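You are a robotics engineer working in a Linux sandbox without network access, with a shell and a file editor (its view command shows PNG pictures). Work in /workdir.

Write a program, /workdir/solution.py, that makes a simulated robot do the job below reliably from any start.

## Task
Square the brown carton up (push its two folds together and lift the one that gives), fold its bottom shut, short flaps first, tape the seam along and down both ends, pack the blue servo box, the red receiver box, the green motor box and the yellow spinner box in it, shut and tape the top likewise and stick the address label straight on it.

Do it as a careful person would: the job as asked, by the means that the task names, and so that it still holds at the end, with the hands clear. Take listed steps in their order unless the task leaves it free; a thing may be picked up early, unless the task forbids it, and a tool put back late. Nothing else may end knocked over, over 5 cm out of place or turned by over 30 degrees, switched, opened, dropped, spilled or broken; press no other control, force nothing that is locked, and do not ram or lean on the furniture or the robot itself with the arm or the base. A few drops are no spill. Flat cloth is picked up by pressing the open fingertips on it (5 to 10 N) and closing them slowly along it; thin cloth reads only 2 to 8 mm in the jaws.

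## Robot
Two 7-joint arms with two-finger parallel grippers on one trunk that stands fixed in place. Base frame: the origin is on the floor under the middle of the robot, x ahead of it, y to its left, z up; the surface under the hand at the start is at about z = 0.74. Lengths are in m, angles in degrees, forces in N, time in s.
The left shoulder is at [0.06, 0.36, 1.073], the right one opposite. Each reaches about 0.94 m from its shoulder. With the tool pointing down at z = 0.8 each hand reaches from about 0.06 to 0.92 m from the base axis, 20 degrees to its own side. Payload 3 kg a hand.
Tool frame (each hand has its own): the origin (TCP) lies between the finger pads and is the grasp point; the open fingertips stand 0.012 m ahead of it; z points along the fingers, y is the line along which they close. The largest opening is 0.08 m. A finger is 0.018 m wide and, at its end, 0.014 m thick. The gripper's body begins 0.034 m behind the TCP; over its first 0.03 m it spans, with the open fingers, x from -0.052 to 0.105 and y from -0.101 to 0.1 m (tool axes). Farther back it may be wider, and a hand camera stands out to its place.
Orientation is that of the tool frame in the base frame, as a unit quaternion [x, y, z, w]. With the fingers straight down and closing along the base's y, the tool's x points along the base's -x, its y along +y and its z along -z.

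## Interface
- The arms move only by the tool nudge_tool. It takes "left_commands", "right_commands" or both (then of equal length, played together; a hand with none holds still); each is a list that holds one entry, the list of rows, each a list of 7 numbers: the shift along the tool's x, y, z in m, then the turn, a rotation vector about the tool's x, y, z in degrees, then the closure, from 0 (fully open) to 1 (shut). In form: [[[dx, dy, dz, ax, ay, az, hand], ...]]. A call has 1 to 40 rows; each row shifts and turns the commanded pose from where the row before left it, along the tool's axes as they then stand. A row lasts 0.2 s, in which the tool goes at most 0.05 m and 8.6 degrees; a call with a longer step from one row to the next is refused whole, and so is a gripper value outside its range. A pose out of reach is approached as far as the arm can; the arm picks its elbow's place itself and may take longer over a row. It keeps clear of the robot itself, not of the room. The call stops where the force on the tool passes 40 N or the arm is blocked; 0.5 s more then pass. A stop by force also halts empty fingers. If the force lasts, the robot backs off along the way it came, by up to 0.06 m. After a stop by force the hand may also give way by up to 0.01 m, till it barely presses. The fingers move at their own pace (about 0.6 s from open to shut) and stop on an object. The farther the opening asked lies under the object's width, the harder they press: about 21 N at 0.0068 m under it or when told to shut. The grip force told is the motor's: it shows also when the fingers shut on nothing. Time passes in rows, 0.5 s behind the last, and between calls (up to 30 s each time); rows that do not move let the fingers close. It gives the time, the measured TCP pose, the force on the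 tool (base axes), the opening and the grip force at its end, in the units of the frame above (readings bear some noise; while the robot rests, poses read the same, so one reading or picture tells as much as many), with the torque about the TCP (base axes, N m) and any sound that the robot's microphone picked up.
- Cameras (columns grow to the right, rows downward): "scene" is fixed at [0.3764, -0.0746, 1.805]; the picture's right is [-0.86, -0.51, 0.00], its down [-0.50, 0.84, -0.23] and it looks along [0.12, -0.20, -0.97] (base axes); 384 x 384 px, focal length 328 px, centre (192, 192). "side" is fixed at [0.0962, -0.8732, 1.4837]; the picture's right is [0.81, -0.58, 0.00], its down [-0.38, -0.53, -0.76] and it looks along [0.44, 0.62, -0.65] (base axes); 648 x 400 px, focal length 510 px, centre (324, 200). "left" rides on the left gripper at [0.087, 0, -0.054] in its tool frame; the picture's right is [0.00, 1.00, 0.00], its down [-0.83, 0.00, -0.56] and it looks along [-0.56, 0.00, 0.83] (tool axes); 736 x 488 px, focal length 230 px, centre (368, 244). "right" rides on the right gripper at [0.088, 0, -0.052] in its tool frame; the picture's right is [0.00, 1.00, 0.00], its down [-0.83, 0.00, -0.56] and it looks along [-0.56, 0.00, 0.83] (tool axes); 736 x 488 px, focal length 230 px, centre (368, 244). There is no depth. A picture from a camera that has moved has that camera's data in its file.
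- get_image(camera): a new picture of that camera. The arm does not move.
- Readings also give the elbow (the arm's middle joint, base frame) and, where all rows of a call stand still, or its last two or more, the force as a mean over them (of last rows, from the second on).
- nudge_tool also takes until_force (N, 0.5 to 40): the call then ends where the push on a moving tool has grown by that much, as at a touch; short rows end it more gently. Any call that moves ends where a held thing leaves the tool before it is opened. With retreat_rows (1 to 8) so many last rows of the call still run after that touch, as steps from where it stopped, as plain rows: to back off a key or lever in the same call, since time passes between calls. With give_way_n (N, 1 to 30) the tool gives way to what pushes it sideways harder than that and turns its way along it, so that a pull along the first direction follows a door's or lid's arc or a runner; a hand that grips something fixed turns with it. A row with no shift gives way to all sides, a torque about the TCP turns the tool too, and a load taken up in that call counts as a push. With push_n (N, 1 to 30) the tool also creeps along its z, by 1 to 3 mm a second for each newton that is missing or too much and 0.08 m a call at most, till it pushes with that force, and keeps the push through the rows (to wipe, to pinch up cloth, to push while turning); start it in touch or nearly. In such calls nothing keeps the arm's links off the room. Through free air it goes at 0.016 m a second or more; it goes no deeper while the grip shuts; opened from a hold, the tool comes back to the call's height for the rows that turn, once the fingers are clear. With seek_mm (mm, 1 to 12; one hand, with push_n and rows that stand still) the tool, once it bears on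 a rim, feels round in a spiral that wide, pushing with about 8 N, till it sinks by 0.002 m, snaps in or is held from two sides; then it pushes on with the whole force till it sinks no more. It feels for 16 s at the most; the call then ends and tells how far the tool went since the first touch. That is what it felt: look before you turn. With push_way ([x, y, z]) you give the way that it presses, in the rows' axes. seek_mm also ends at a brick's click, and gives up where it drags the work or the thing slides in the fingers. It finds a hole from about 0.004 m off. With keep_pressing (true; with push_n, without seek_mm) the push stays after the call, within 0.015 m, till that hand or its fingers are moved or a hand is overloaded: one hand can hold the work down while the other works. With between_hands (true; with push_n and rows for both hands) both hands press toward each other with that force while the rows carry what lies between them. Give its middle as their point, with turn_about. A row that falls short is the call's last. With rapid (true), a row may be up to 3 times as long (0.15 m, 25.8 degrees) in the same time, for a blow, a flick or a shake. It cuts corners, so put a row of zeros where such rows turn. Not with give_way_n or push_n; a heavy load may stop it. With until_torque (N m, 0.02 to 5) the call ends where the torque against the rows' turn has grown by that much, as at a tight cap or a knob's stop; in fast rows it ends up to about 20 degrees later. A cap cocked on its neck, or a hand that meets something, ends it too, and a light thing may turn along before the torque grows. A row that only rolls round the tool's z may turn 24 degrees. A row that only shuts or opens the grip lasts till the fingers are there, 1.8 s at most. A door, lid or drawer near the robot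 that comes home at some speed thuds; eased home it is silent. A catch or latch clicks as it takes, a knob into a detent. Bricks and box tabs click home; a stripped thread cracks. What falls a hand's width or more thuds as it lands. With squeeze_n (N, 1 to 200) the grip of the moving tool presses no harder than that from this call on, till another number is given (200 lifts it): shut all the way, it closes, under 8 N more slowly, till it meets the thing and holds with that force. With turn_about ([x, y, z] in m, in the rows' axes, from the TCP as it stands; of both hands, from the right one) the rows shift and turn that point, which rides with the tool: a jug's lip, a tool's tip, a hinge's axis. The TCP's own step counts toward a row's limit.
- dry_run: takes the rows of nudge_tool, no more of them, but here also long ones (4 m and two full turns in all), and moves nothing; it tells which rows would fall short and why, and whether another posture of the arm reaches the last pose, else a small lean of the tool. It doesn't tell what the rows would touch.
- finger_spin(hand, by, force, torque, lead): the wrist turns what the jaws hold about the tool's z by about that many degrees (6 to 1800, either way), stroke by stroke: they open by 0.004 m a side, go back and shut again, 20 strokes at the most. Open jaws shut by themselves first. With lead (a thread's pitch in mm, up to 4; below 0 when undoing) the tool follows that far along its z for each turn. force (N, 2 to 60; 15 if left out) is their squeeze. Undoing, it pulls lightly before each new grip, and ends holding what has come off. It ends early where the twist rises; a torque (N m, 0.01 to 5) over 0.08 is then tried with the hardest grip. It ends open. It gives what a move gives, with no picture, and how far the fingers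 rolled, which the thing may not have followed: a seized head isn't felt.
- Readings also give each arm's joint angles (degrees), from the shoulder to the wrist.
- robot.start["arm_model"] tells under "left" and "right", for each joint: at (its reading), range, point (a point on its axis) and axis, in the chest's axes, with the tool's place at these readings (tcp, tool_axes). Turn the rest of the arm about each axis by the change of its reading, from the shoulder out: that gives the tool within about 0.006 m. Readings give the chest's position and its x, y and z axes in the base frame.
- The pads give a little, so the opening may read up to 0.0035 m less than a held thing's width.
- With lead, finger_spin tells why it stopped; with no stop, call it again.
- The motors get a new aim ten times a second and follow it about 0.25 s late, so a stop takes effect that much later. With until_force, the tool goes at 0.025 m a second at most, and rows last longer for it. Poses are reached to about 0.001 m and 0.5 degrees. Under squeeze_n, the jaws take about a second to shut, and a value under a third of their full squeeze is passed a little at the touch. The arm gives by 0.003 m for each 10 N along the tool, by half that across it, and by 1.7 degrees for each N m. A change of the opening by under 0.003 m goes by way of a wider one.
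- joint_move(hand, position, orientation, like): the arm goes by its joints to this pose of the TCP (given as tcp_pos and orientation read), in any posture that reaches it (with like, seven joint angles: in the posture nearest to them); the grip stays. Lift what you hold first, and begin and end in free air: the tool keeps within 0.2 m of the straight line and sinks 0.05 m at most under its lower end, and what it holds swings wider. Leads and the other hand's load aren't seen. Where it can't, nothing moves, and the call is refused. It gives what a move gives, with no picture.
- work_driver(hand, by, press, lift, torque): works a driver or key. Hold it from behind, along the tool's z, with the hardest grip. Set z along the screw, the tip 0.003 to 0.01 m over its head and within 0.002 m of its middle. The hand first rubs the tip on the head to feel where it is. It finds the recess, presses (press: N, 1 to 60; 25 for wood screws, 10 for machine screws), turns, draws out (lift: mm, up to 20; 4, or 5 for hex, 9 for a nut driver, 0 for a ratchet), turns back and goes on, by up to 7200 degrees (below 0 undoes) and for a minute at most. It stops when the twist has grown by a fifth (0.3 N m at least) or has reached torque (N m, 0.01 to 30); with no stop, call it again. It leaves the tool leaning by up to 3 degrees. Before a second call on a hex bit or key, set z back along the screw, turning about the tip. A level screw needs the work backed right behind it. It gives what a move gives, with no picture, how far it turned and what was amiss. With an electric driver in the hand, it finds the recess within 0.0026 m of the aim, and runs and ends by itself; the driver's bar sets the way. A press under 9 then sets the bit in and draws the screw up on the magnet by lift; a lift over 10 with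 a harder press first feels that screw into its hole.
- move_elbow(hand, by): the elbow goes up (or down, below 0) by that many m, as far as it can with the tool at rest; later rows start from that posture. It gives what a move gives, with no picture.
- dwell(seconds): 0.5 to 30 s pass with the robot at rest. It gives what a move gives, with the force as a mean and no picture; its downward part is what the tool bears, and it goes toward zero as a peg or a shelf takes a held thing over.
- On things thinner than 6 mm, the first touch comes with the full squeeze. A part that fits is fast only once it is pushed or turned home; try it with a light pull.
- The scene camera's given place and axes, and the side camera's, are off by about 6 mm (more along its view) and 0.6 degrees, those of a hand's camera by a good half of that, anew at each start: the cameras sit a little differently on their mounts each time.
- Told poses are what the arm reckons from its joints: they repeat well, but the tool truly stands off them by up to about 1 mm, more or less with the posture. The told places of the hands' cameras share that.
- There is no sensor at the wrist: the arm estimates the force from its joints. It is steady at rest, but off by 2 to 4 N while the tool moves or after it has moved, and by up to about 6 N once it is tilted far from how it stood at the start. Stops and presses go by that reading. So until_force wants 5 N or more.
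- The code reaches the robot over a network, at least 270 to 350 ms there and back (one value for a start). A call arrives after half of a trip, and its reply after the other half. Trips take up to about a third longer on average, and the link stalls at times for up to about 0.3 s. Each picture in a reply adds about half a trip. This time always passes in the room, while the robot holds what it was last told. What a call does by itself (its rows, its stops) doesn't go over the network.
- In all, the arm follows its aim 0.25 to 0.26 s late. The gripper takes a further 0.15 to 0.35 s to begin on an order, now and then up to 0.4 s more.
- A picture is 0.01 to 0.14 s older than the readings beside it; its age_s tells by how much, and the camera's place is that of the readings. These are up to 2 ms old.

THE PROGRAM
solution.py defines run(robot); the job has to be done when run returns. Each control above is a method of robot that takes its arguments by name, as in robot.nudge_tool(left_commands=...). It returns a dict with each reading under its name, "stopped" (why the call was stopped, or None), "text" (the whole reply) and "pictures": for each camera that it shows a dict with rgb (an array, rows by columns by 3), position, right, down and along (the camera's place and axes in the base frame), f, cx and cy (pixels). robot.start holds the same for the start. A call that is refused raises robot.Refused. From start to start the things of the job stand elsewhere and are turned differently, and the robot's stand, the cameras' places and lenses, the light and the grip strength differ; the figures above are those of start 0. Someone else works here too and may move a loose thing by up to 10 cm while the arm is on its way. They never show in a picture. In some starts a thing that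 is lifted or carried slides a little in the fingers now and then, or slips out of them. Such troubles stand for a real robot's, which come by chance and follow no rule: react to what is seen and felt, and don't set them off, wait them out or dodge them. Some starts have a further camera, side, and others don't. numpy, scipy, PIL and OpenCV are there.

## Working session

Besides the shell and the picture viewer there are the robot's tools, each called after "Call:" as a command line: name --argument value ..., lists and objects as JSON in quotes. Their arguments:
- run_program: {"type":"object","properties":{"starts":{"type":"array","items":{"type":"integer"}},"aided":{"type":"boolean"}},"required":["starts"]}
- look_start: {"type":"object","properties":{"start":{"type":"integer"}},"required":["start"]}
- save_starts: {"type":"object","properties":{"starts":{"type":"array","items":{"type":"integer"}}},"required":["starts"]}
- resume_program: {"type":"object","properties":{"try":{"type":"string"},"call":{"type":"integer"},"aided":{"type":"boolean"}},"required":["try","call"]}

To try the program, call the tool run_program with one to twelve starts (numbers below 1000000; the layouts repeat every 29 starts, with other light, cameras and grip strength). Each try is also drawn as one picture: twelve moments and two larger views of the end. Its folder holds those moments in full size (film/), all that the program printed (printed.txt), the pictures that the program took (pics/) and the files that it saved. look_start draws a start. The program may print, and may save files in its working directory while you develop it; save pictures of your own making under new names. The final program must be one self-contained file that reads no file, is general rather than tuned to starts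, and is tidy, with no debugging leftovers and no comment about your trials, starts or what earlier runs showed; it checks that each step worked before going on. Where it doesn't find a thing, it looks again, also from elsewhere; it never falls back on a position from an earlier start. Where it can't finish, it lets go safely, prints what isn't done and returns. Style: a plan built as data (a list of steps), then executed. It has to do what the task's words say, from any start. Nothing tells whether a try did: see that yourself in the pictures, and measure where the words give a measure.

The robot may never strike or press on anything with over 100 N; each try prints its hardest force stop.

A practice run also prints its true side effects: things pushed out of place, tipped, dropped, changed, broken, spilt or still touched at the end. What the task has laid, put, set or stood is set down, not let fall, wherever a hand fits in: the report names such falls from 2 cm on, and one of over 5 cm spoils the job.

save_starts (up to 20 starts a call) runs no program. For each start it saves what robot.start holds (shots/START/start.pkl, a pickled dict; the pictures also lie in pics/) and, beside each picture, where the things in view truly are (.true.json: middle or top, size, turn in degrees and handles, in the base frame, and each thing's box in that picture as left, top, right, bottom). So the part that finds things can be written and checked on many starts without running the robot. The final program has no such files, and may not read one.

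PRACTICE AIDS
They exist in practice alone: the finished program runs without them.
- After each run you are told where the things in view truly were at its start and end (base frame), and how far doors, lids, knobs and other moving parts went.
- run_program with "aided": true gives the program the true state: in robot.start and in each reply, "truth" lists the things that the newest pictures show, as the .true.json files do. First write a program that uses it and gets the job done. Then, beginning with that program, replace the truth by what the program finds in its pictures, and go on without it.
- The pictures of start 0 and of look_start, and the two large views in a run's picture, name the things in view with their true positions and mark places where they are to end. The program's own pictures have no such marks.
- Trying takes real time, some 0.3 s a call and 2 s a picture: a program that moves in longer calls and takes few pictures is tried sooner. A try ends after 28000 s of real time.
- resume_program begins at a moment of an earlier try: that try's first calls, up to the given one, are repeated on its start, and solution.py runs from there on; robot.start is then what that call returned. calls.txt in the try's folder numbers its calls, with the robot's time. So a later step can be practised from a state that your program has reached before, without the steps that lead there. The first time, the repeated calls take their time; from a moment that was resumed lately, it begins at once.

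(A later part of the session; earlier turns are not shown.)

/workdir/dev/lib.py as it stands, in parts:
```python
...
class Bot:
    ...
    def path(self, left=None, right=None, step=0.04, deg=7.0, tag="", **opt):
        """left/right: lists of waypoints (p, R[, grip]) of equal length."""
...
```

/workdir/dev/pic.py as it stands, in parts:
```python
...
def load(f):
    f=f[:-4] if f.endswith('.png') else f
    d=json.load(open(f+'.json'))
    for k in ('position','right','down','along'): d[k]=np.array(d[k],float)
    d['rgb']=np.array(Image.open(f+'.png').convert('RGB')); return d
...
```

```bash
cd /workdir/dev; for f in e2 e6 e7 e8b e9; do echo "#### $f"; cat $f.py; done
```

```text
#### e2

def run(robot):
    b = Bot(robot)
    RL = frame(-Z, x=Y); RR = turn(X,-12)@frame(-Z, x=-Y)
    fl = vec(0.538,-0.164,TABLE); fr = vec(0.538,-0.524,TABLE)
    def lf(d,t=8,up=0.0005):
        R=turn(X,-t)@RL
        return fl-Y*d+R@vec(0.008,0,-0.012)+Z*(0.016*math.sin(math.radians(t))+up),R
    def arc(a,d,up=0.0):
        a=math.radians(a); return fr+Y*d+vec(0,0.15*(1-math.cos(a)),0.15*math.sin(a))+vec(0,-0.002,0.001+up)+RR@vec(0.008,0,-0.012),RR
    b.path(left=[lf(-0.012,up=0.12)], right=[arc(0,-0.012,0.12)+(1,)])
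    b.path(left=[lf(-0.012,up=0.01)+(1,),lf(-0.012)], right=[arc(0,-0.012,0.01),arc(0,-0.012)],step=0.02)
    b.path(left=[lf(0.002)], right=[arc(0,0.002)],step=0.003)
    b.path(right=[arc(6,0.002)],step=0.003); tell(b)
    for d in [0.004,0.006,0.008]:
        b.path(left=[lf(d)], right=[arc(6,d)],step=0.003); tell(b)
    b.path(left=[lf(0.006),lf(0.005),lf(0.004),lf(0.003)], right=[arc(12,0.006),arc(18,0.005),arc(24,0.004),arc(30,0.003)],step=0.005)
    tell(b)
    a0=30
    for a,t in [(45,10),(60,25),(75,28),(90,28)]:
        b.path(left=[lf(0.002,t)],right=[arc(a0,0.002)],tag='tilt')
        b.path(right=[arc(t,0.002) for t in np.linspace(a0,a,5)[1:]],tag=f'a{a}'); a0=a
        tell(b)
    b.look('side'); b.look('scene')
    b.path(right=[arc(t,0.002) for t in np.linspace(90,60,10)[1:]],tag=f'back'); tell(b)
    b.look('side')
#### e6

def run(robot):
    b = Bot(robot); tell(b)
    R0=frame(-Z, x=-Y)
    def fin(C,lean,over=0.008):
        R=turn(X,-lean)@R0
        return C+R@vec(0.008,0,-0.012+over),R
    c=thing(b.last['truth'],'brown carton')
    B=vec(0.538,c['centre'][1]-0.105,TABLE+0.006)
    def C(th,dr=0.0):
        a=math.radians(th); return B+(0.15+dr)*vec(0,-math.cos(a),math.sin(a))+vec(0,-0.002,0.002)
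    b.path(right=[fin(C(106),12,0.003),fin(C(106),30,0.008)],step=0.004,deg=3); tell(b)
    b.path(right=[fin(C(108,-0.003),30)],step=0.002); tell(b)
    pl,Rl=b.cmd['left']
    b.path(left=[(pl+vec(0,0.03,0.06),Rl),(vec(0.5,0.1,1.0),Rl)],step=0.02); tell(b)
    b.look('side')
    for a0,a1 in ((108,120),(120,135),(135,148)):
        b.path(right=[fin(C(t,-0.003),30) for t in np.linspace(a0,a1,6)[1:]],tag=str(a1)); tell(b)
    b.look('side')
    b.path(right=[fin(C(t,-0.001),30) for t in np.linspace(148,120,12)[1:]],tag='back'); tell(b)
    b.path(right=[fin(C(t,0.003),30) for t in np.linspace(120,100,10)[1:]],tag='back'); tell(b)
    b.path(right=[fin(C(t,0.006),30) for t in np.linspace(100,70,10)[1:]],tag='back'); tell(b)
    b.go('right',b.cmd['right'][0]+vec(0,-0.05,0.05))
    b.look('side'); tell(b,'',b.truth)
#### e7

def run(robot):
    b = Bot(robot); tell(b)
    def both(seq,**k):
        ok=b.path(left=[s[0]+(1,) for s in seq],right=[s[1]+(1,) for s in seq],**k)
        print('    qL',b.last['left_joint angles'],'qR',b.last['right_joint angles']); tell(b)
        return ok
    c=vec(0.538,-0.314,0.818); a=Y; H=0.108
    m=c+Z*0.03
    both([spit(m+Z*0.12,a,H+0.03,35,0),spit(m,a,H+0.03,35,0)])
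    both([spit(m,a,H+0.005,35,0),spit(m,a,H-0.003,35,0)],step=0.005)
    both([spit(m+Z*0.03,a,H-0.003,35,0),spit(m+Z*0.1,a,H-0.003,10,0)],step=0.01,deg=3)
    b.look('side')
    both([spit(m+Z*0.1,a,H-0.003,10,r) for r in np.linspace(0,90,20)[1:]])
    b.look('side')
    e=vec(c[0]+0.03,c[1],0.8655)
    both([spit(e+Z*0.02,a,H-0.003,15,90),spit(e,a,H-0.003,15,90)],step=0.005)
    both([spit(e,a,H+0.005,15,90),spit(e,a,H+0.05,15,90)],step=0.004)
    b.look('side'); tell(b,'',b.truth)
#### e8b

def run(robot):
    b = Bot(robot); tell(b)
    c=vec(0.5525,-0.314,0.866); a=Y
    def press(phi,r,tilt=18,up=0.0):
        out=[]
        for s in (1,-1):
            n=-s*a
            hinge=c+s*a*0.1065+Z*0.047
            R=turn(np.cross(Z,n),-tilt)@frame(-Z,x=-X)
            f=math.radians(phi); d=Z*math.cos(f)+n*math.sin(f); o=Z*math.sin(f)-n*math.cos(f)
            w=R[:,1]*np.sign(R[:,1]@n)
            P=hinge+d*r+o*0.002+Z*up
            edges=[0.012*R[:,2]+w*k for k in (0.04,0.054)]
            e=min(edges,key=lambda e:e@o)
            out.append((P-(0.012*R[:,2]+w*0.047)-o*((e-(0.012*R[:,2]+w*0.047))@o),R))
        return out
    def ang(): print('    ==',now(b,'left bottom flap'),now(b,'right bottom flap'))
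    def cycle(top,hold,back=5):
        both(b,[press(p,0.04) for p in range(70,top+1,5)]); ang()
        while hold>0:
            b.last=robot.dwell(seconds=min(hold,30)); hold-=30
        b.note(); ang()
        both(b,[press(p,0.04) for p in np.arange(top,64,-back)]); ang()
    cycle(140,0); cycle(140,10); cycle(140,60); cycle(155,2); cycle(140,0,2)
#### e9

def run(robot):
    b = Bot(robot); tell(b)
    c=vec(0.553,-0.314,0.866); c2=vec(0.57,-0.30,0.866)
    R=frame(-Z,x=-Y); P=c+vec(-0.0768,0,0.108)
    b.path(left=[(b.cmd['left'][0]+Z*0.12,None)],right=[(b.cmd['right'][0]+Z*0.12,None)])
    b.path(left=[(vec(0.5,0.05,1.08),DOWN)])
    b.path(right=[(P+Z*0.06,R,0.6),(P,R,0.6),(P,R,1)],step=0.03); tell(b)
    b.path(right=[(P+Z*0.015,R)],step=0.005); tell(b)
    seq=[(c+(c2-c)*k+turn(Z,-90*k)@(P-c)+Z*0.015,turn(Z,-90*k)@R) for k in np.linspace(0,1,16)[1:]]
    p,R=seq[-1]
    b.path(right=seq+[(p-Z*0.008,R),(p-Z*0.015,R)]); tell(b)
    b.path(right=[(None,None,0.6),(p+Z*0.06,R,0.6)]); tell(b)
    c=c2; a=Y
    def press(phi,r,tilt=30,up=0.0):
        out=[]
        for s in (1,-1):
            n=-s*a
            hinge=c+s*a*0.0765+Z*0.0505
            R=turn(np.cross(Z,n),-tilt)@frame(-Z,x=-n)
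            f=math.radians(phi); d=Z*math.cos(f)+n*math.sin(f); o=Z*math.sin(f)-n*math.cos(f)
            out.append(tip(hinge+d*r+o*0.002+Z*up,-o,R))
        return out
    both(b,[press(-25,0.06,up=0.06),press(-25,0.06)],g=1); joints(b)
    if not both(b,[press(p,0.06-0.02*max(p,0)/90) for p in range(-20,61,5)]): return
    if not both(b,[press(p,0.045) for p in range(65,96,5)]): return
    b.last=robot.dwell(seconds=6); b.look('side')
    both(b,[press(p,0.045) for p in range(90,39,-5)]+[press(30,0.06,up=0.06)])
    b.look('side'); tell(b,'',b.truth)
    # hold
    top=c[2]+0.0505+0.002
    Rh=turn(Z,-40)@turn(Y,-30)@DOWN
    Ph=vec(c[0]-0.06,c[1],top)
    def hold(up): return tip(Ph+Z*up,-Z,Rh)+(0.45,)
    M=turn(Z,10); roller=vec(0.582,-0.66,0.769)+M@vec(0.1415,-0.0505,0)
    p,R=gun_tool(roller,M)
    b.path(right=[(vec(0.5,-0.6,1.0),R,0.3)])
    b.path(left=[hold(0.08)]); b.path(left=[hold(0.01),hold(-0.003)],step=0.008); tell(b); joints(b)
    b.path(right=[(p+Z*0.08,R,0.3),(p,R,0.3),(p,R,1)],step=0.025)
    b.path(right=[(p+Z*0.03,R,1)],step=0.006)
    b.path(right=[(p+Z*0.25,R,1)],step=0.03); joints(b)
    b.look('side'); tell(b,'',b.truth,1)
```

```bash
cd /workdir/dev; for f in e10 e12 e17 e19; do echo "#### $f"; cat $f.py; done
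```

```text
#### e10

def run(robot):
    b = Bot(robot)
    c=vec(0.568,-0.309,0.9187); t=turn(Z,2)@-X; H=0.1085; r=0.012; a=np.cross(t,Z)
    def G(s,z,al): return gun_tool(c+t*s+Z*z,gun_axes(t,al))
    def g(seq,**k):
        ok=b.path(right=[G(*s) for s in seq],**k); return ok
    p,R=b.cmd['left']; b.path(left=[(p-Z*0.003,R)])
    g([(-H-0.05,0.06,100),(-H-0.03,-0.06,112)],step=0.03,deg=5)
    g([(-H-r-0.004,-0.06,112),(-H-r+0.009,-0.06,112)],step=0.003)
    g([(-H-r+0.009,-0.03,112)],step=0.006)
    g([(-H-r+0.009,-0.003,112)],step=0.006)
    g([(-H-r+0.009,0.004,112),(-H-r+0.009,0.008,110),(-H+0.002,0.009,100)],step=0.003)
    g([(-H+0.07,0.009,85)],step=0.006,deg=3); tell(b)
    R2=turn(t,50)@frame(-Z,x=a)
    def side(up,out=0): return tip(c+a*(0.058+out)+Z*up,-Z,R2)+(1,)
    p,R=b.cmd['left']
    b.path(left=[(p+Z*0.02,R),(p+Z*0.04+a*0.08,R),side(0.03,0.03),side(0.01),side(0.003),side(-0.004)],step=0.02)
    g([(0.04,0.009,80),(H-0.03,0.008,70),(H,0.008,60)],step=0.008,deg=3)
    g([(H+r+0.003,0.008,55),(H+r+0.003,-0.004,20)],step=0.004,deg=4); joints(b)
    g([(H+r-0.005,-0.006,20)],step=0.003)
    g([(H+r-0.005,-0.03,20)],step=0.006)
    g([(H+r-0.005,-0.06,20)],step=0.006); joints(b); tell(b)
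    g([(H+r+0.004,-0.062,25),(H+r+0.006,-0.062,55)],step=0.004,deg=3)
    g([(H+r+0.05,-0.062,55)],step=0.006)
    g([(H+r+0.06,0.05,62)],step=0.02)
    p,R=b.cmd['left']
    M=turn(Z,10); roller=vec(0.582,-0.66,0.769)+M@vec(0.1415,-0.0505,0)
    pg,Rg=gun_tool(roller,M)
    b.path(left=[(p+Z*0.03+a*0.02,R),(p+Z*0.1+a*0.15,R)],step=0.02); tell(b)
    b.path(right=[(vec(0.42,-0.55,1.15),None),(pg+Z*0.25,Rg),(pg+Z*0.02,Rg)],step=0.03)
    b.path(right=[(pg,Rg),(pg,Rg,0.3),(pg+Z*0.15,Rg)],step=0.006)
    b.path(left=[view(c+vec(-0.2,0.1,0.05),c+vec(-0.1,0,-0.03),X)],right=[view(c+vec(0.2,-0.08,0.05),c+vec(0.1,0,-0.03),-X-Y)])
    b.look('left'); b.look('right'); b.look('side'); tell(b,'',b.truth,1)
#### e12

def run(robot):
    b = Bot(robot); tell(b)
    c=vec(0.5695,-0.304,0.866); a=turn(Z,3)@Y; H=0.0785
    m=c-Z*0.015
    pl,Rl=b.cmd['left']; pr,Rr=b.cmd['right']
    b.path(left=[(pl+vec(0,0.08,0.12),None,1)],right=[(pr+vec(0,-0.05,0.15),None,1)])
    b.path(left=[(vec(0.5,-0.05,1.08),DOWN)],right=[(vec(0.55,-0.5,1.08),DOWN)]); joints(b)
    both(b,[spit(m+Z*0.2,a,H+0.08,70,0),spit(m+Z*0.2,a,H+0.08,40,-45),spit(m+Z*0.15,a,H+0.04,35,-90)],g=1); joints(b)
    both(b,[spit(m,a,H+0.02,35,-90)]); joints(b)
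    both(b,[spit(m,a,H+0.005,35,-90),spit(m,a,H-0.003,35,-90)],step=0.005)
    both(b,[spit(m+Z*0.03,a,H-0.003,35,-90),spit(m+Z*0.11,a,H-0.003,10,-90)],step=0.01,deg=3); joints(b)
    b.look('side')
    both(b,[spit(m+Z*0.11,a,H-0.003,10,r) for r in np.linspace(-90,0,15)[1:]]); joints(b)
    b.look('side')
    both(b,[spit(m+Z*0.11,a,H-0.003,10,r) for r in np.linspace(0,90,15)[1:]]); joints(b)
    b.look('side')
    e=vec(c[0]-0.01,c[1],TABLE+0.0527+0.015)
    both(b,[spit(e+Z*0.08,a,H-0.003,28,90),spit(e+Z*0.01,a,H-0.003,28,90)],step=0.01,deg=3)
    both(b,[spit(e,a,H-0.003,28,90)],step=0.004); joints(b)
    b.look('side')
    both(b,[spit(e,a,H+0.005,28,90),spit(e+Z*0.02,a,H+0.04,28,90),spit(e+Z*0.2,a,H+0.06,50,90)],step=0.01)
    b.look('side'); tell(b,'',b.truth)
#### e17

def run(robot):
    b = Bot(robot)
    c=vec(0.558,-0.304,0.792); a=turn(Z,3)@Y; t=np.cross(a,Z)
    def splay(phi,r,tilt=25,gap=0.0):
        return [flap_touch(c,n,0.0765,0.0505,phi,r,lean(n,tilt,-n),False,gap) for n in (-a,a)]
    l,r=up(splay(0,0.06,gap=0.006),0.08)
    b.path(left=[(vec(0.5,-0.05,1.08),DOWN)],right=[(vec(0.55,-0.5,1.08),DOWN)])
    if not travel(b,1,left=l,right=r): return
    if not both(b,[splay(0,0.062,gap=0.006)],step=0.02): return
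    if not both(b,[splay(p,0.06-0.015*max(0,-p-60)/65,25-15*max(0,-p-60)/65) for p in range(0,-126,-5)]): return
    rest(b,2)
    both(b,[splay(p,0.045,10) for p in range(-115,-54,10)]+[up(splay(-55,0.045,15),0.08)])
    # pin
    Rp=lean(-a,35,a)
    pin=lambda dz:(c+a*0.0765+Z*(0.0525+dz)-0.004*Rp[:,2]+(Z*0.0+a*0.0)+Rp[:,0]*-0.009,Rp,0.0)
    def pin(dz):
        return tip(c+a*0.076+Z*(0.0525+dz),-Z,Rp)+(0.0,)
    b.path(left=[pin(0.03),pin(0.008)],step=0.02); b.path(left=[pin(-0.006)],step=0.004); tell(b)
    b.look('side')
    for n,top in ((t,-75),(-t,-25)):
        R=turn(t,8)@frame(-Z,x=-a)
        S=lambda phi,gap=0:flap_touch(c,n,0.1065,0.047,phi,0.06,R,False,gap)
        p,_=S(0,0.008)
        travel(b,1,right=(p+Z*0.03,R),high=0.95)
        b.path(right=[S(0,0.008)]+[S(p) for p in range(0,top-1,-5)]); tell(b); joints(b)
        b.path(right=[S(p) for p in range(top+10,-19,10)]+[(S(-15)[0]+Z*0.06,R)]); tell(b)
    b.path(left=[pin(0.04)]); tell(b)
    travel(b,left=(vec(0.35,0.35,1.1),DOWN))
    def pack(name,yaw,h,w,side,floor,err,sg=22):
        p={'b':(0.733,-0.023),'r':(0.469,-0.076),'g':(0.393,-0.022),'y':(0.595,-0.012)}[name[0]]
        R=turn(Z,yaw)@DOWN; R=R@turn(Y,sg); assert R[2,0]>0
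        P=vec(p[0],p[1],TABLE+h+0.001)
        g=1-min(0.08,w+0.025)/0.08
        if not travel(b,g,right=(P+Z*0.06,R)): return
        if not b.path(right=[(P,R,g),(P,R,1),(P,R,1),(P+Z*0.04,R,1)],step=0.02): return
        c,t=true_carton(b,'side'); a=np.cross(Z,t)
        R=frame(-Z,x=side*a)@turn(Y,22); P=c+a*side*0.032+t*err
        at=lambda z:(vec(P[0],P[1],z),R)
        travel(b,right=at(0.93))
        b.path(right=[at(0.89)],step=0.02)
        b.path(right=[at(floor+h+0.003)],step=0.005,until_force=10)
        g=1-(w+0.008)/0.08
        b.path(right=[(None,None,g),(None,None,g),at(0.93)],step=0.015); tell(b)
        print([(x['name'][:4],x['centre'],x['yaw'],x['tilt']) for x in b.last['truth'] if x['name'].startswith(name)])
    pack('blue servo box',114,0.028,0.045,1,0.746,0.0)
    pack('red receiver box',19,0.024,0.065,-1,0.747,0.004,10)
    pack('green motor box',-1,0.04,0.055,1,0.774,-0.004)
    pack('yellow spinner box',-9,0.036,0.055,-1,0.771,0.0)
    travel(b,right=view(c+Z*0.3,c,Y))
    b.look('side'); b.look('right')
#### e19

def run(robot):
    b = Bot(robot)
    c,t=true_carton(b,'side'); a=np.cross(Z,t); print(c,t)
    Rp=lean(-a,35,a)
    def pin(dz):
        return tip(c+a*0.076+Z*(0.0525+dz),-Z,Rp)+(1.0,)
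    R=turn(t,8)@frame(-Z,x=-a)
    b.path(right=[(b.cmd['right'][0]+vec(0,-0.12,0),None)])
    travel(b,1,left=pin(0.04)[:2])
    b.path(left=[pin(0.008)],step=0.02); b.path(left=[pin(-0.008)],step=0.004); tell(b)
    for n,p0 in ((t,-42),(-t,-15)):
        S=lambda phi,gap=0:flap_touch(c,n,0.1065,0.047,phi,0.058-0.018*min(1,max(phi,0)/90),R,True,gap)
        p,_=S(p0,0.004)
        travel(b,1,right=(p+Z*0.04,R),high=0.95)
        b.path(right=[S(p0,0.004)])
        if not b.path(right=[S(p) for p in range(p0+5,31,5)]): return
        tell(b); b.note()
        if not b.path(right=[S(p) for p in range(35,91,5)]): return
        tell(b); b.note()
        if not b.path(right=[S(p) for p in range(95,156,5)]): return
        tell(b); rest(b,4)
        b.path(right=[S(p) for p in range(150,84,-5)]+[(S(85)[0]+Z*0.06,R)]); tell(b)
    b.path(left=[pin(0.04)]); tell(b)
    c,t=true_carton(b,'side'); a=np.cross(Z,t); print(c,t)
    def press(phi,gap=0):
        return [flap_touch(c,n,0.0765,0.0505,phi,0.06-0.015*min(1,max(phi,0)/60),lean(n,min(50,max(30,-phi-10)),-n),True,gap) for n in (-a,a)]
    l,r=[(p-n*0.015,R) for (p,R),n in zip(press(-78),(-a,a))]
    travel(b,1,high=0.93,left=l,right=r); tell(b)
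    b.look('side')
    if not both(b,[press(p) for p in range(-78,-35,6)]): return
    if not both(b,[press(p) for p in range(-30,1,6)]): return
    if not both(b,[press(p) for p in range(5,61,5)]): return
    if not both(b,[press(p) for p in range(65,96,5)]): return
    rest(b,6); b.look('side')
    both(b,[press(p) for p in range(90,39,-5)]+[up(press(30),0.06)])
    b.look('side'); tell(b,'',b.truth)
```

```bash
cd /workdir/dev; for f in e20 e21 e23 e24 e25 lay pic map mont; do echo "#### $f"; cat $f.py; done
```

```text
#### e20

def run(robot):
    b = Bot(robot)
    c=vec(0.575,-0.3355,0.792); t0=turn(Z,9)@X; a0=np.cross(Z,t0)
    top=c[2]+0.0505+0.002
    Rh=turn(Z,9-40)@turn(Y,-30)@DOWN
    Ph=vec(*(c-t0*0.055)[:2],top)
    def hold(up): return tip(Ph+Z*up,-Z,Rh)+(0.0,)
    M=turn(Z,10); roller=vec(0.587,-0.66,0.769)+M@vec(0.1415,-0.0505,0)
    pg,Rg=gun_tool(roller,M)
    travel(b,0.3,right=(vec(0.5,-0.6,1.0),Rg))
    travel(b,0,left=hold(0.085)[:2]); b.path(left=[hold(0.01),hold(-0.005)],step=0.008); tell(b); joints(b)
    b.path(right=[(pg+Z*0.08,Rg,0.3),(pg,Rg,0.3),(pg,Rg,1)],step=0.025)
    b.path(right=[(pg+Z*0.03,Rg,1)],step=0.006)
    b.path(right=[(pg+Z*0.25,Rg,1)],step=0.03); joints(b)
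    c=vec(c[0],c[1],0.792+0.0527); t=-t0; H=0.1085; r=0.012; a=np.cross(t,Z)
    def G(s,z,al): return gun_tool(c+t*s+Z*z,gun_axes(t,al))
    def g(seq,**k):
        ok=b.path(right=[G(*s) for s in seq],**k); return ok
    g([(-H-0.05,0.12,100)],step=0.03,deg=5)
    g([(-H-0.03,-0.055,112)],step=0.02,deg=5); joints(b); b.look('side')
    g([(-H-r-0.004,-0.055,112),(-H-r+0.009,-0.055,112)],step=0.003)
    g([(-H-r+0.009,-0.03,112)],step=0.006)
    g([(-H-r+0.009,-0.003,112)],step=0.006)
    g([(-H-r+0.009,0.004,112),(-H-r+0.009,0.008,110),(-H+0.002,0.009,100)],step=0.003)
    g([(-H+0.07,0.009,85)],step=0.006,deg=3); tell(b)
    R2=turn(t,50)@frame(-Z,x=a)
    def side(up,out=0): return tip(c+a*(0.058+out)+Z*up,-Z,R2)+(1,)
    p,R=b.cmd['left']
    b.path(left=[(p+Z*0.02,R),(p+Z*0.04+a*0.08,R),side(0.03,0.03),side(0.01),side(0.003),side(-0.004)],step=0.02); tell(b)
    g([(0.04,0.009,80),(H-0.03,0.008,70),(H,0.008,60)],step=0.008,deg=3)
    g([(H+r+0.003,0.008,55),(H+r+0.003,-0.004,20)],step=0.004,deg=4); joints(b)
    g([(H+r-0.005,-0.006,20)],step=0.003)
    g([(H+r-0.005,-0.03,20)],step=0.006)
    g([(H+r-0.005,-0.055,20)],step=0.006); joints(b); tell(b); b.look('side')
    g([(H+r+0.004,-0.057,25),(H+r+0.006,-0.057,55)],step=0.004,deg=3)
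    g([(H+r+0.05,-0.057,55)],step=0.006)
    g([(H+r+0.06,0.05,62)],step=0.02)
    p,R=b.cmd['left']
    b.path(left=[(p+Z*0.03+a*0.02,R),(p+Z*0.15+a*0.15,R)],step=0.02); tell(b)
    b.path(right=[(vec(0.42,-0.55,1.15),None),(pg+Z*0.25,Rg),(pg+Z*0.02,Rg)],step=0.03)
    b.path(right=[(pg,Rg),(pg,Rg,0.3),(pg+Z*0.15,Rg)],step=0.006)
    travel(b,left=(vec(0.35,0.35,1.1),DOWN))
    travel(b,right=view(vec(0.68,-0.45,0.95),vec(0.907,-0.434,0.873),-Y)); b.look('right')
    L=vec(0.70,-0.144,0.80)
    travel(b,right=view(L+vec(-0.03,0,0.16),L+X*0.03,-Y)); b.look('right')
    travel(b,right=(vec(0.5,-0.5,1.1),DOWN))
    travel(b,left=view(L+vec(-0.04,0.14,0.06),L,X)); b.look('left')
    b.look('side'); tell(b,'',b.truth,1)
#### e21

def run(robot):
    b = Bot(robot)
    t0=turn(Z,11)@X
    M=turn(Z,10); roller=vec(0.587,-0.66,0.769)+M@vec(0.1415,-0.0505,0)
    pg,Rg=gun_tool(roller,M)
    c=vec(0.5717,-0.3414,0.792+0.0527); t=-t0; H=0.1085; r=0.012; a=np.cross(t,Z)
    def G(s,z,al): return gun_tool(c+t*s+Z*z,gun_axes(t,al))
    def g(seq,**k):
        assert b.path(right=[G(*s) for s in seq],**k)
    e=G(-H-0.03,0.04,100)
    g([(-H-0.019,0.0,108),(-H-0.017,-0.055,110)],step=0.015,deg=5); joints(b); b.look('side')
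    g([(-H-r+0.009,-0.055,112)],step=0.003); tell(b)
    g([(-H-r+0.009,-0.03,112)],step=0.006)
    g([(-H-r+0.009,-0.003,112)],step=0.006)
    g([(-H-r+0.009,0.004,112),(-H-r+0.009,0.008,110),(-H+0.002,0.009,100)],step=0.003)
    g([(-H+0.07,0.009,85)],step=0.006,deg=3); tell(b)
    R2=turn(t,50)@frame(-Z,x=a)
    def side(up,out=0): return tip(c+a*(0.058+out)+Z*up,-Z,R2)+(1,)
    p,R=b.cmd['left']
    assert b.path(left=[(p+Z*0.05,R),(p+Z*0.07+a*0.08,R),side(0.05,0.03),side(0.01),side(0.003),side(-0.004)],step=0.02); tell(b)
    g([(0.04,0.009,80),(H-0.03,0.008,70),(H,0.008,60)],step=0.008,deg=3); tell(b)
    g([(H+r+0.003,0.008,55),(H+r+0.003,-0.004,20)],step=0.004,deg=4); joints(b)
    g([(H+r-0.005,-0.006,20)],step=0.003)
    g([(H+r-0.005,-0.03,20)],step=0.006)
    g([(H+r-0.005,-0.055,20)],step=0.006); joints(b); tell(b); b.look('side')
    g([(H+r+0.004,-0.057,25),(H+r+0.006,-0.057,55)],step=0.004,deg=3)
    g([(H+r+0.05,-0.057,55)],step=0.006)
    g([(H+r+0.06,0.05,62)],step=0.02)
    p,R=b.cmd['left']
    b.path(left=[(p+Z*0.03+a*0.02,R),(p+Z*0.15+a*0.15,R)],step=0.02); tell(b)
    b.path(right=[(vec(0.42,-0.55,1.15),None),(pg+Z*0.25,Rg),(pg+Z*0.02,Rg)],step=0.03)
    b.path(right=[(pg,Rg),(pg,Rg,0.3),(pg+Z*0.15,Rg)],step=0.006)
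    b.look('side'); tell(b,'',b.truth,1)
#### e23

def run(robot):
    b = Bot(robot)
    be=45; z=vec(math.cos(math.radians(be)),0,-math.sin(math.radians(be)))
    R=frame(z,x=Y)
    P=vec(0.686+0.014,-0.144,0.815)-0.012*z
    pl,Rl=b.cmd['left']; pr,Rr=b.cmd['right']
    b.path(left=[(pl+vec(0,0.08,0.12),None,1)],right=[(pr+vec(0,-0.05,0.15),None,1)])
    assert b.path(left=[(vec(0.5,-0.05,1.08),DOWN)],right=[(vec(0.55,-0.5,1.08),DOWN)])
    assert travel(b,0,left=view(vec(0.70,0.2,0.89),vec(0.70,-0.144,0.83),X))
    assert travel(b,0.6,high=1.08,right=(P+vec(-0.04,0.03,0.15),R)); joints(b)
    assert b.path(right=[(P+vec(-0.03,0,0.02),R),(P+vec(-0.025,0,0),R)],step=0.02); joints(b); b.look('right')
    assert b.path(right=[(P,R)],step=0.005); b.look('right')
    assert b.path(right=[(P,R,1),(P,R,1)]); b.look('right'); b.look('side')
    assert b.path(right=[(P+vec(-0.003,0,0.02),R)],step=0.004); b.look('right')
    assert b.path(right=[(P+vec(-0.01,0,0.1),R)],step=0.008); b.look('left'); b.look('right'); b.look('side')
    print([t for t in b.truth if 'label' in t['name']])
#### e24

def run(robot):
    b = Bot(robot)
    c=vec(0.5695,-0.304,0.9187); t=-turn(Z,3)@X; a=np.cross(t,Z)
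    def lab(T=None): print('    ',[(x['centre'],x['yaw'],x['tilt'],x['foot_top_z']) for x in (T or b.last['truth']) if x['name']=='address label'])
    be=math.radians(35); R=frame(t*math.cos(be)-Z*math.sin(be),x=-a)
    end=c-a*0.03+t*0.045
    at=lambda deg,r=0.1136:(end+r*(-t*math.cos(math.radians(deg))+Z*math.sin(math.radians(deg))),R)
    assert b.path(left=[(vec(0.55,0.15,1.1),None)],right=[(b.cmd['right'][0]+Z*0.15,None)])
    p=at(47)[0]+Z*0.04
    like=[0,40,0,90,0,110,-90]
    b.last=robot.joint_move(hand='right',position=list(p),orientation=list(Rot.from_matrix(R).as_quat()),like=like); b.sync('right'); b.note(); joints(b); lab()
    assert travel(b,0,high=1.05,left=view(c+vec(0,0.3,0.08),c+Z*0.02,X)); b.look('left'); lab(b.truth)
    assert b.path(right=[at(47)],step=0.005); lab()
    assert b.path(right=[at(d) for d in (42,36,30)],step=0.005); b.look('left'); lab(b.truth)
    assert b.path(right=[at(d) for d in (24,18,12,10)],step=0.005); b.look('left'); b.look('right'); lab(b.truth)
    b.path(right=[(None,None,0.85)]*3); b.look('left'); b.look('right'); lab(b.truth)
    p=b.cmd['right'][0]
    b.path(right=[(p-t*0.03,R)],step=0.003); b.look('left'); b.look('right'); lab(b.truth)
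    b.path(right=[(p-t*0.05+Z*0.05,R)],step=0.006); b.look('left'); b.look('side'); lab(b.truth)
#### e25

def run(robot):
    b = Bot(robot); b.grip['right']=1
    c=vec(0.5695,-0.304,0.9187); t=-turn(Z,3)@X; a=np.cross(t,Z)
    def lab(T=None): print('    ',[(x['centre'],x['yaw'],x['tilt'],x['foot_top_z']) for x in (T or b.last['truth']) if x['name']=='address label']); tell(b)
    Rh=turn(Z,-60)@turn(Y,-48)@DOWN
    end=c-a*0.03+t*0.045
    on=lambda s,up,R=Rh: tip(end+a*0.02-t*s+Z*up,-Z,R)
    p,R=b.cmd['right']; p=p+Z*0.005
    b.path(right=[(p,R)])
    assert travel(b,1,high=1.0,left=(on(0.015,0.05)[0]+a*0.1,Rh)); assert b.path(left=[on(0.015,0.03)],step=0.02)
    assert b.path(left=[on(0.015,0.004),on(0.015,-0.003)],step=0.005); lab()
    b.path(right=[(None,None,0.85)]*3); b.look('right'); lab(b.truth)
    R=turn(a,-10)@R if (turn(a,-10)@R)[2,2]<R[2,2] else turn(a,10)@R
    for k in (1,2,3,4):
        assert b.path(right=[(p-t*0.007*k+Z*0.002*k,R)],step=0.002,deg=3); lab()
    b.look('right')
    assert b.path(right=[(p-t*0.035+Z*0.06,R)],step=0.008); b.look('right'); lab(b.truth)
    assert b.path(right=[(vec(0.55,-0.55,1.1),None)])
    b.look('side')
    assert b.path(left=[on(0.015,0.02),on(0.05,0.03),on(0.05,-0.003),on(0.05,0.02),on(0.08,0.04),on(0.08,-0.003),on(0.08,0.01)],step=0.006); lab()
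    assert b.path(left=[on(0.1,0.03),on(0.1,-0.003),on(0.1,0.05)],step=0.006); lab()
    assert travel(b,1,left=(vec(0.45,0.0,1.1),DOWN))
    assert travel(b,0,right=view(c+vec(0,-0.05,0.22),c,Y)); b.look('right'); lab(b.truth)
#### lay
import json,glob,numpy as np
def truth(s):
    T={}
    for f in sorted(glob.glob(f'/workdir/shots/{s}/pics/*.true.json')):
        d=json.load(open(f)); d=d if isinstance(d,list) else d.get('things',d)
        for t in d:
            k=t['name']
            if k in T and T[k].get('centre')!=t.get('centre'): k=k+str(t.get('centre'))
            T[k]=t
    return T
#### pic
import json, numpy as np, cv2
from PIL import Image
def load(f):
    f=f[:-4] if f.endswith('.png') else f
    d=json.load(open(f+'.json'))
    for k in ('position','right','down','along'): d[k]=np.array(d[k],float)
    d['rgb']=np.array(Image.open(f+'.png').convert('RGB')); return d
def ray(p,u,v):
    d=p['along']+p['right']*(u-p['cx'])/p['f']+p['down']*(v-p['cy'])/p['f']; return d/np.linalg.norm(d)
def onz(p,u,v,z):
    d=ray(p,u,v); return p['position']+d*(z-p['position'][2])/d[2]
def tri(obs):
    A=np.zeros((3,3));b=np.zeros(3)
    for p,u,v in obs:
        d=ray(p,u,v);M=np.eye(3)-np.outer(d,d);A+=M;b+=M@p['position']
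    return np.linalg.solve(A,b)
def proj(p,P):
    d=np.asarray(P)-p['position']; w=d@p['along']
    return np.stack([p['cx']+p['f']*(d@p['right'])/w,p['cy']+p['f']*(d@p['down'])/w],-1)
def ortho(p,o,a,b,na,nb,res):
    i,j=np.meshgrid(np.arange(na),np.arange(nb))
    P=np.asarray(o)+i[...,None]*res*np.asarray(a)+j[...,None]*res*np.asarray(b)
    uv=(proj(p,P)-0.5).astype(np.float32)
    return cv2.remap(p['rgb'],uv[...,0],uv[...,1],cv2.INTER_CUBIC)
#### map
import sys,pickle,numpy as np,cv2
from lay import truth
from pic import *
from PIL import Image,ImageDraw
res=0.0025
def tile(s):
    T=truth(s)
    p=load(f'/workdir/shots/{s}/pics/000_scene.png')
    o=np.array([1.05,0.2,0.74])
    im=ortho(p,o,[0,-1,0],[-1,0,0],int(1.05/res),int(0.8/res),res).copy()
    px=lambda P:(int((o[1]-P[1])/res),int((o[0]-P[0])/res))
    for x in np.arange(0.3,1.05,0.1): cv2.line(im,px((x,0.2)),px((x,-0.85)),(90,90,200),1)
    for y in np.arange(-0.8,0.2,0.1): cv2.line(im,px((0.25,y)),px((1.05,y)),(90,90,200) if abs(y+0.3)>0.01 else (0,0,255),1)
    def rect(c,yaw,a,b,col):
        u=np.array([np.cos(np.radians(yaw)),np.sin(np.radians(yaw))]);v=np.array([-u[1],u[0]])
        P=[np.array(c[:2])+u*a*i/2+v*b*j/2 for i,j in((1,1),(1,-1),(-1,-1),(-1,1))]
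        cv2.polylines(im,[np.array([px(q) for q in P])],True,col,2)
    for k,t in T.items():
        if k.endswith(' box'): rect(t['centre'],t['yaw'],*t['size'][:2],(255,0,255))
        if k=='red tape gun': rect(t['centre'],t['yaw'],*t['size'][:2],(255,0,0))
        if k=='address label':
            u=np.array([-np.sin(np.radians(t['yaw'])),np.cos(np.radians(t['yaw']))])
            rect(np.array(t['centre'][:2])+u*0.026,t['yaw'],0.12,0.118,(0,255,255)); rect(t['centre'],t['yaw'],0.076,0.114,(255,255,255))
        if k=='brown carton':
            u=np.array([np.cos(np.radians(t['yaw'])),np.sin(np.radians(t['yaw']))])
            rect(np.array(t['centre'][:2])+u*0.075,t['yaw'],0.36,0.25,(255,255,0))
    cv2.putText(im,str(s),(5,22),0,0.8,(255,255,0),2)
    return im
S=list(map(int,sys.argv[1:]))
ims=[tile(s) for s in S]
while len(ims)%4: ims.append(ims[0]*0)
Image.fromarray(np.vstack([np.hstack(ims[i:i+4]) for i in range(0,len(ims),4)])).save('/tmp/m.png')
#### mont
#!/usr/bin/env python3
"""mont.py out cols scale files... (file may be file:l,t,r,b crop)"""
import sys
from PIL import Image, ImageDraw
out,cols,sc=sys.argv[1],int(sys.argv[2]),float(sys.argv[3])
ims=[]
for f in sys.argv[4:]:
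    crop=None
    if ':' in f: f,c=f.split(':'); crop=tuple(map(int,c.split(',')))
    im=Image.open(f).convert('RGB')
    if crop: im=im.crop(crop)
    im=im.resize((int(im.width*sc),int(im.height*sc)),Image.LANCZOS)
    ImageDraw.Draw(im).text((3,3),f.split('/')[-1],fill=(255,255,0))
    ims.append(im)
w=max(i.width for i in ims);h=max(i.height for i in ims)
W=Image.new('RGB',(w*cols,h*((len(ims)+cols-1)//cols)))
for k,i in enumerate(ims): W.paste(i,((k%cols)*w,(k//cols)*h))
W.save(out)
```

```bash
cd /workdir; ls shots/10 shots/10/pics; python3 -c "
import json
T=json.load(open('shots/10/pics/000_scene.true.json')) if __import__('os').path.exists('shots/10/pics/000_scene.true.json') else None
print(json.dumps(T)[:5000])
"; ls runs | tail -5; ls runs/$(ls runs | tail -1)
```

```text
shots/10:
pics
start.pkl

shots/10/pics:
000_left.json
000_left.png
000_left.true.json
000_right.json
000_right.png
000_right.true.json
000_scene.json
000_scene.png
000_scene.true.json
000_side.json
000_side.png
000_side.true.json
{"time_s": 0.0, "things": [{"name": "brown carton", "centre": [0.538, -0.269, 0.742], "size": [0.21, 0.101, 0.004], "yaw": -90.0, "tilt": 0, "foot_top_z": [0.74, 0.743]}, {"name": "blue servo box", "centre": [0.733, -0.023, 0.754], "size": [0.045, 0.06, 0.028], "yaw": -156.0, "tilt": 0, "foot_top_z": [0.74, 0.768], "box": [96, 128, 122, 152]}, {"name": "brown carton inside", "top": [0.494, -0.269, 0.818], "size": [0.198, 0.138], "yaw": -90.0}, {"name": "red receiver box", "centre": [0.469, -0.076, 0.752], "size": [0.042, 0.065, 0.024], "yaw": -161.0, "tilt": 0, "foot_top_z": [0.74, 0.764], "box": [126, 205, 154, 230]}, {"name": "green motor box", "centre": [0.393, -0.022, 0.76], "size": [0.048, 0.055, 0.04], "yaw": -1.0, "tilt": 0, "foot_top_z": [0.74, 0.78], "box":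 [112, 235, 137, 258]}, {"name": "yellow spinner box", "centre": [0.595, -0.012, 0.758], "size": [0.04, 0.055, 0.036], "yaw": 171.0, "tilt": 0, "foot_top_z": [0.74, 0.776], "box": [101, 172, 122, 190]}, {"name": "address label", "centre": [0.743, -0.144, 0.815], "size": [0.076, 0.114, 0.0], "yaw": -90.0, "tilt": 0, "foot_top_z": [0.814, 0.816], "box": [130, 101, 162, 138]}, {"name": "brown carton back bottom flap", "centre": [0.449, -0.419, 0.751], "handles": [[0.42, -0.453, 0.751]], "moves": "turns", "axis": [0.0, -1.0, 0.0], "pivot": [0.488, -0.419, 0.751], "now": 0.0, "shut_open": [90.0, 0.0], "box": [221, 182, 296, 220]}, {"name": "brown carton back wall", "centre": [0.538, -0.419, 0.751], "moves": "turns", "axis": [-1.0, 0.0, 0.0], "pivot": [0.538, -0.524, 0.749], "now": 178.0, "shut_open": [90.0, 0.0], "box": [212, 155, 289, 196]}, {"name": "brown carton back top flap", "centre": [0.627, -0.419, 0.751], "handles": [[0.657, -0.419, 0.751]], "moves": "turns", "axis": [0.0, 1.0, 0.0], "pivot": [0.589, -0.419, 0.751], "now": 0.0, "shut_open": [90.0, 0.0], "box": [208, 134, 262, 164]}, {"name": "grey sock", "centre": [0.705, 0.126, 0.771], "corners": [[0.677, 0.094, 0.753], [0.733, 0.093, 0.771], [0.739, 0.18, 0.744], [0.657, 0.148, 0.754]], "top_z": 0.835, "own_corners": [[0.659, 0.146, 0.743], [0.695, 0.106, 0.754], [0.713, 0.134, 0.741], [0.73, 0.181, 0.742]], "lies_open": 0.22, "neck": [0.713, 0.139, 0.83], "box": [42, 140, 76, 174]}, {"name": "red tape gun", "centre": [0.582, -0.66, 0.769], "size": [0.307, 0.125, 0.058], "yaw": 10.0, "tilt": 0, "foot_top_z": [0.74, 0.798], "handles": [[0.493, -0.693, 0.769]]}, {"name": "grey sock", "centre": [0.561, 0.13, 0.769], "corners": [[0.531, 0.168, 0.758], [0.535, 0.095, 0.745], [0.61, 0.112, 0.752], [0.585, 0.178, 0.748]],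 "top_z": 0.832, "own_corners": [[0.535, 0.095, 0.745], [0.59, 0.147, 0.749], [0.548, 0.166, 0.75], [0.593, 0.171, 0.75]], "lies_open": 0.21, "neck": [0.559, 0.091, 0.775], "box": [43, 184, 79, 214]}, {"name": "brown carton front bottom flap", "centre": [0.449, -0.269, 0.742], "handles": [[0.419, -0.235, 0.742]], "moves": "turns", "axis": [0.0, 1.0, 0.0], "pivot": [0.487, -0.269, 0.742], "now": 0.0, "shut_open": [90.0, 0.0], "box": [176, 196, 246, 231]}, {"name": "brown carton left bottom flap", "centre": [0.453, -0.239, 0.748], "handles": [[0.423, -0.263, 0.749]], "moves": "turns", "axis": [0.0, -1.0, 0.03], "pivot": [0.491, -0.239, 0.748], "now": 0.0, "shut_open": [90.0, 0.0], "box": [170, 194, 225, 230]}, {"name": "brown carton left wall", "centre": [0.538, -0.239, 0.748], "moves": "turns", "axis": [-1.0, 0.0, 0.0], "pivot": [0.538, -0.314, 0.749], "now": 2.0, "shut_open": [90.0, 0.0], "box": [163, 165, 220, 205]}]}
042_start10
043_start10
044_start10
045_start10
046_start10
calls.txt
film
film.png
pics
printed.txt
solution.py
```

```bash
cd /workdir; python3 dev/mont.py /tmp/a.png 2 1 shots/10/pics/000_scene.png shots/10/pics/000_side.png shots/10/pics/000_left.png shots/10/pics/000_right.png; cd dev; python3 map.py 0 1 2 3 4 5 6 7 8 9 10 11 12 13 14 15; cp /tmp/m.png /tmp/m1.png; python3 map.py 16 17 18 19 20 21 22 23 24 25 26 27 28; cp /tmp/m.png /tmp/m2.png; python3 -c "
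import pickle
s=pickle.load(open('/workdir/shots/10/start.pkl','rb'))
print(s.keys()); print(s['pictures'].keys()); print(s['text'][:1500]); print({k:v for k,v in s['pictures']['left'].items() if k!='rgb'})"
```

```text
dict_keys(['stopped', 'text', 'clock', 'left_tcp_pos', 'left_orientation', 'left_contact_force', 'left_ft_torque', 'left_width', 'left_grasp_force', 'left_joint angles', 'left_elbow', 'right_tcp_pos', 'right_orientation', 'right_contact_force', 'right_ft_torque', 'right_width', 'right_grasp_force', 'right_joint angles', 'right_elbow', 'chest position', 'chest axes', 'pictures', 'arm_model'])
dict_keys(['scene', 'right', 'left', 'side'])
clock: 0.0
left_tcp_pos: [0.6411, 0.0277, 1.053]
left_orientation: [0.0, 1.0, 0.0, 0.0]
left_contact_force: [0.0, 0.0, 0.0]
left_ft_torque: [0.0, 0.0, 0.0]
left_width: 0.08
left_grasp_force: 0.0
left_joint angles: [26.2, 22.3, 4.2, 90.8, -1.8, 67.0, 30.8]
left_elbow: [0.2331, 0.2682, 1.3339]
right_tcp_pos: [0.4916, -0.4753, 0.9964]
right_orientation: [-0.001, 1.0, 0.0, 0.0]
right_contact_force: [0.0, 0.0, 0.0]
right_ft_torque: [0.0, 0.0, 0.0]
right_width: 0.08
right_grasp_force: 0.0
right_joint angles: [-15.7, -11.4, 0.7, 143.4, 0.2, 48.0, -15.2]
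right_elbow: [0.078, -0.364, 1.3991]
chest position: [-0.0, -0.0, 1.0729]
chest axes: [[1.0, 0.0004, 0.0], [-0.0004, 1.0, 0.0], [0.0, 0.0, 1.0]]
{'position': array([0.5542, 0.0279, 1.1057]), 'right': array([-7.e-04,  1.e+00, -1.e-04]), 'down': array([8.268e-01, 5.000e-04, 5.625e-01]), 'along': array([ 5.625e-01,  4.000e-04, -8.268e-01]), 'f': 229.6, 'cx': 368.0, 'cy': 244.0, 'age_s': 0.05}
```

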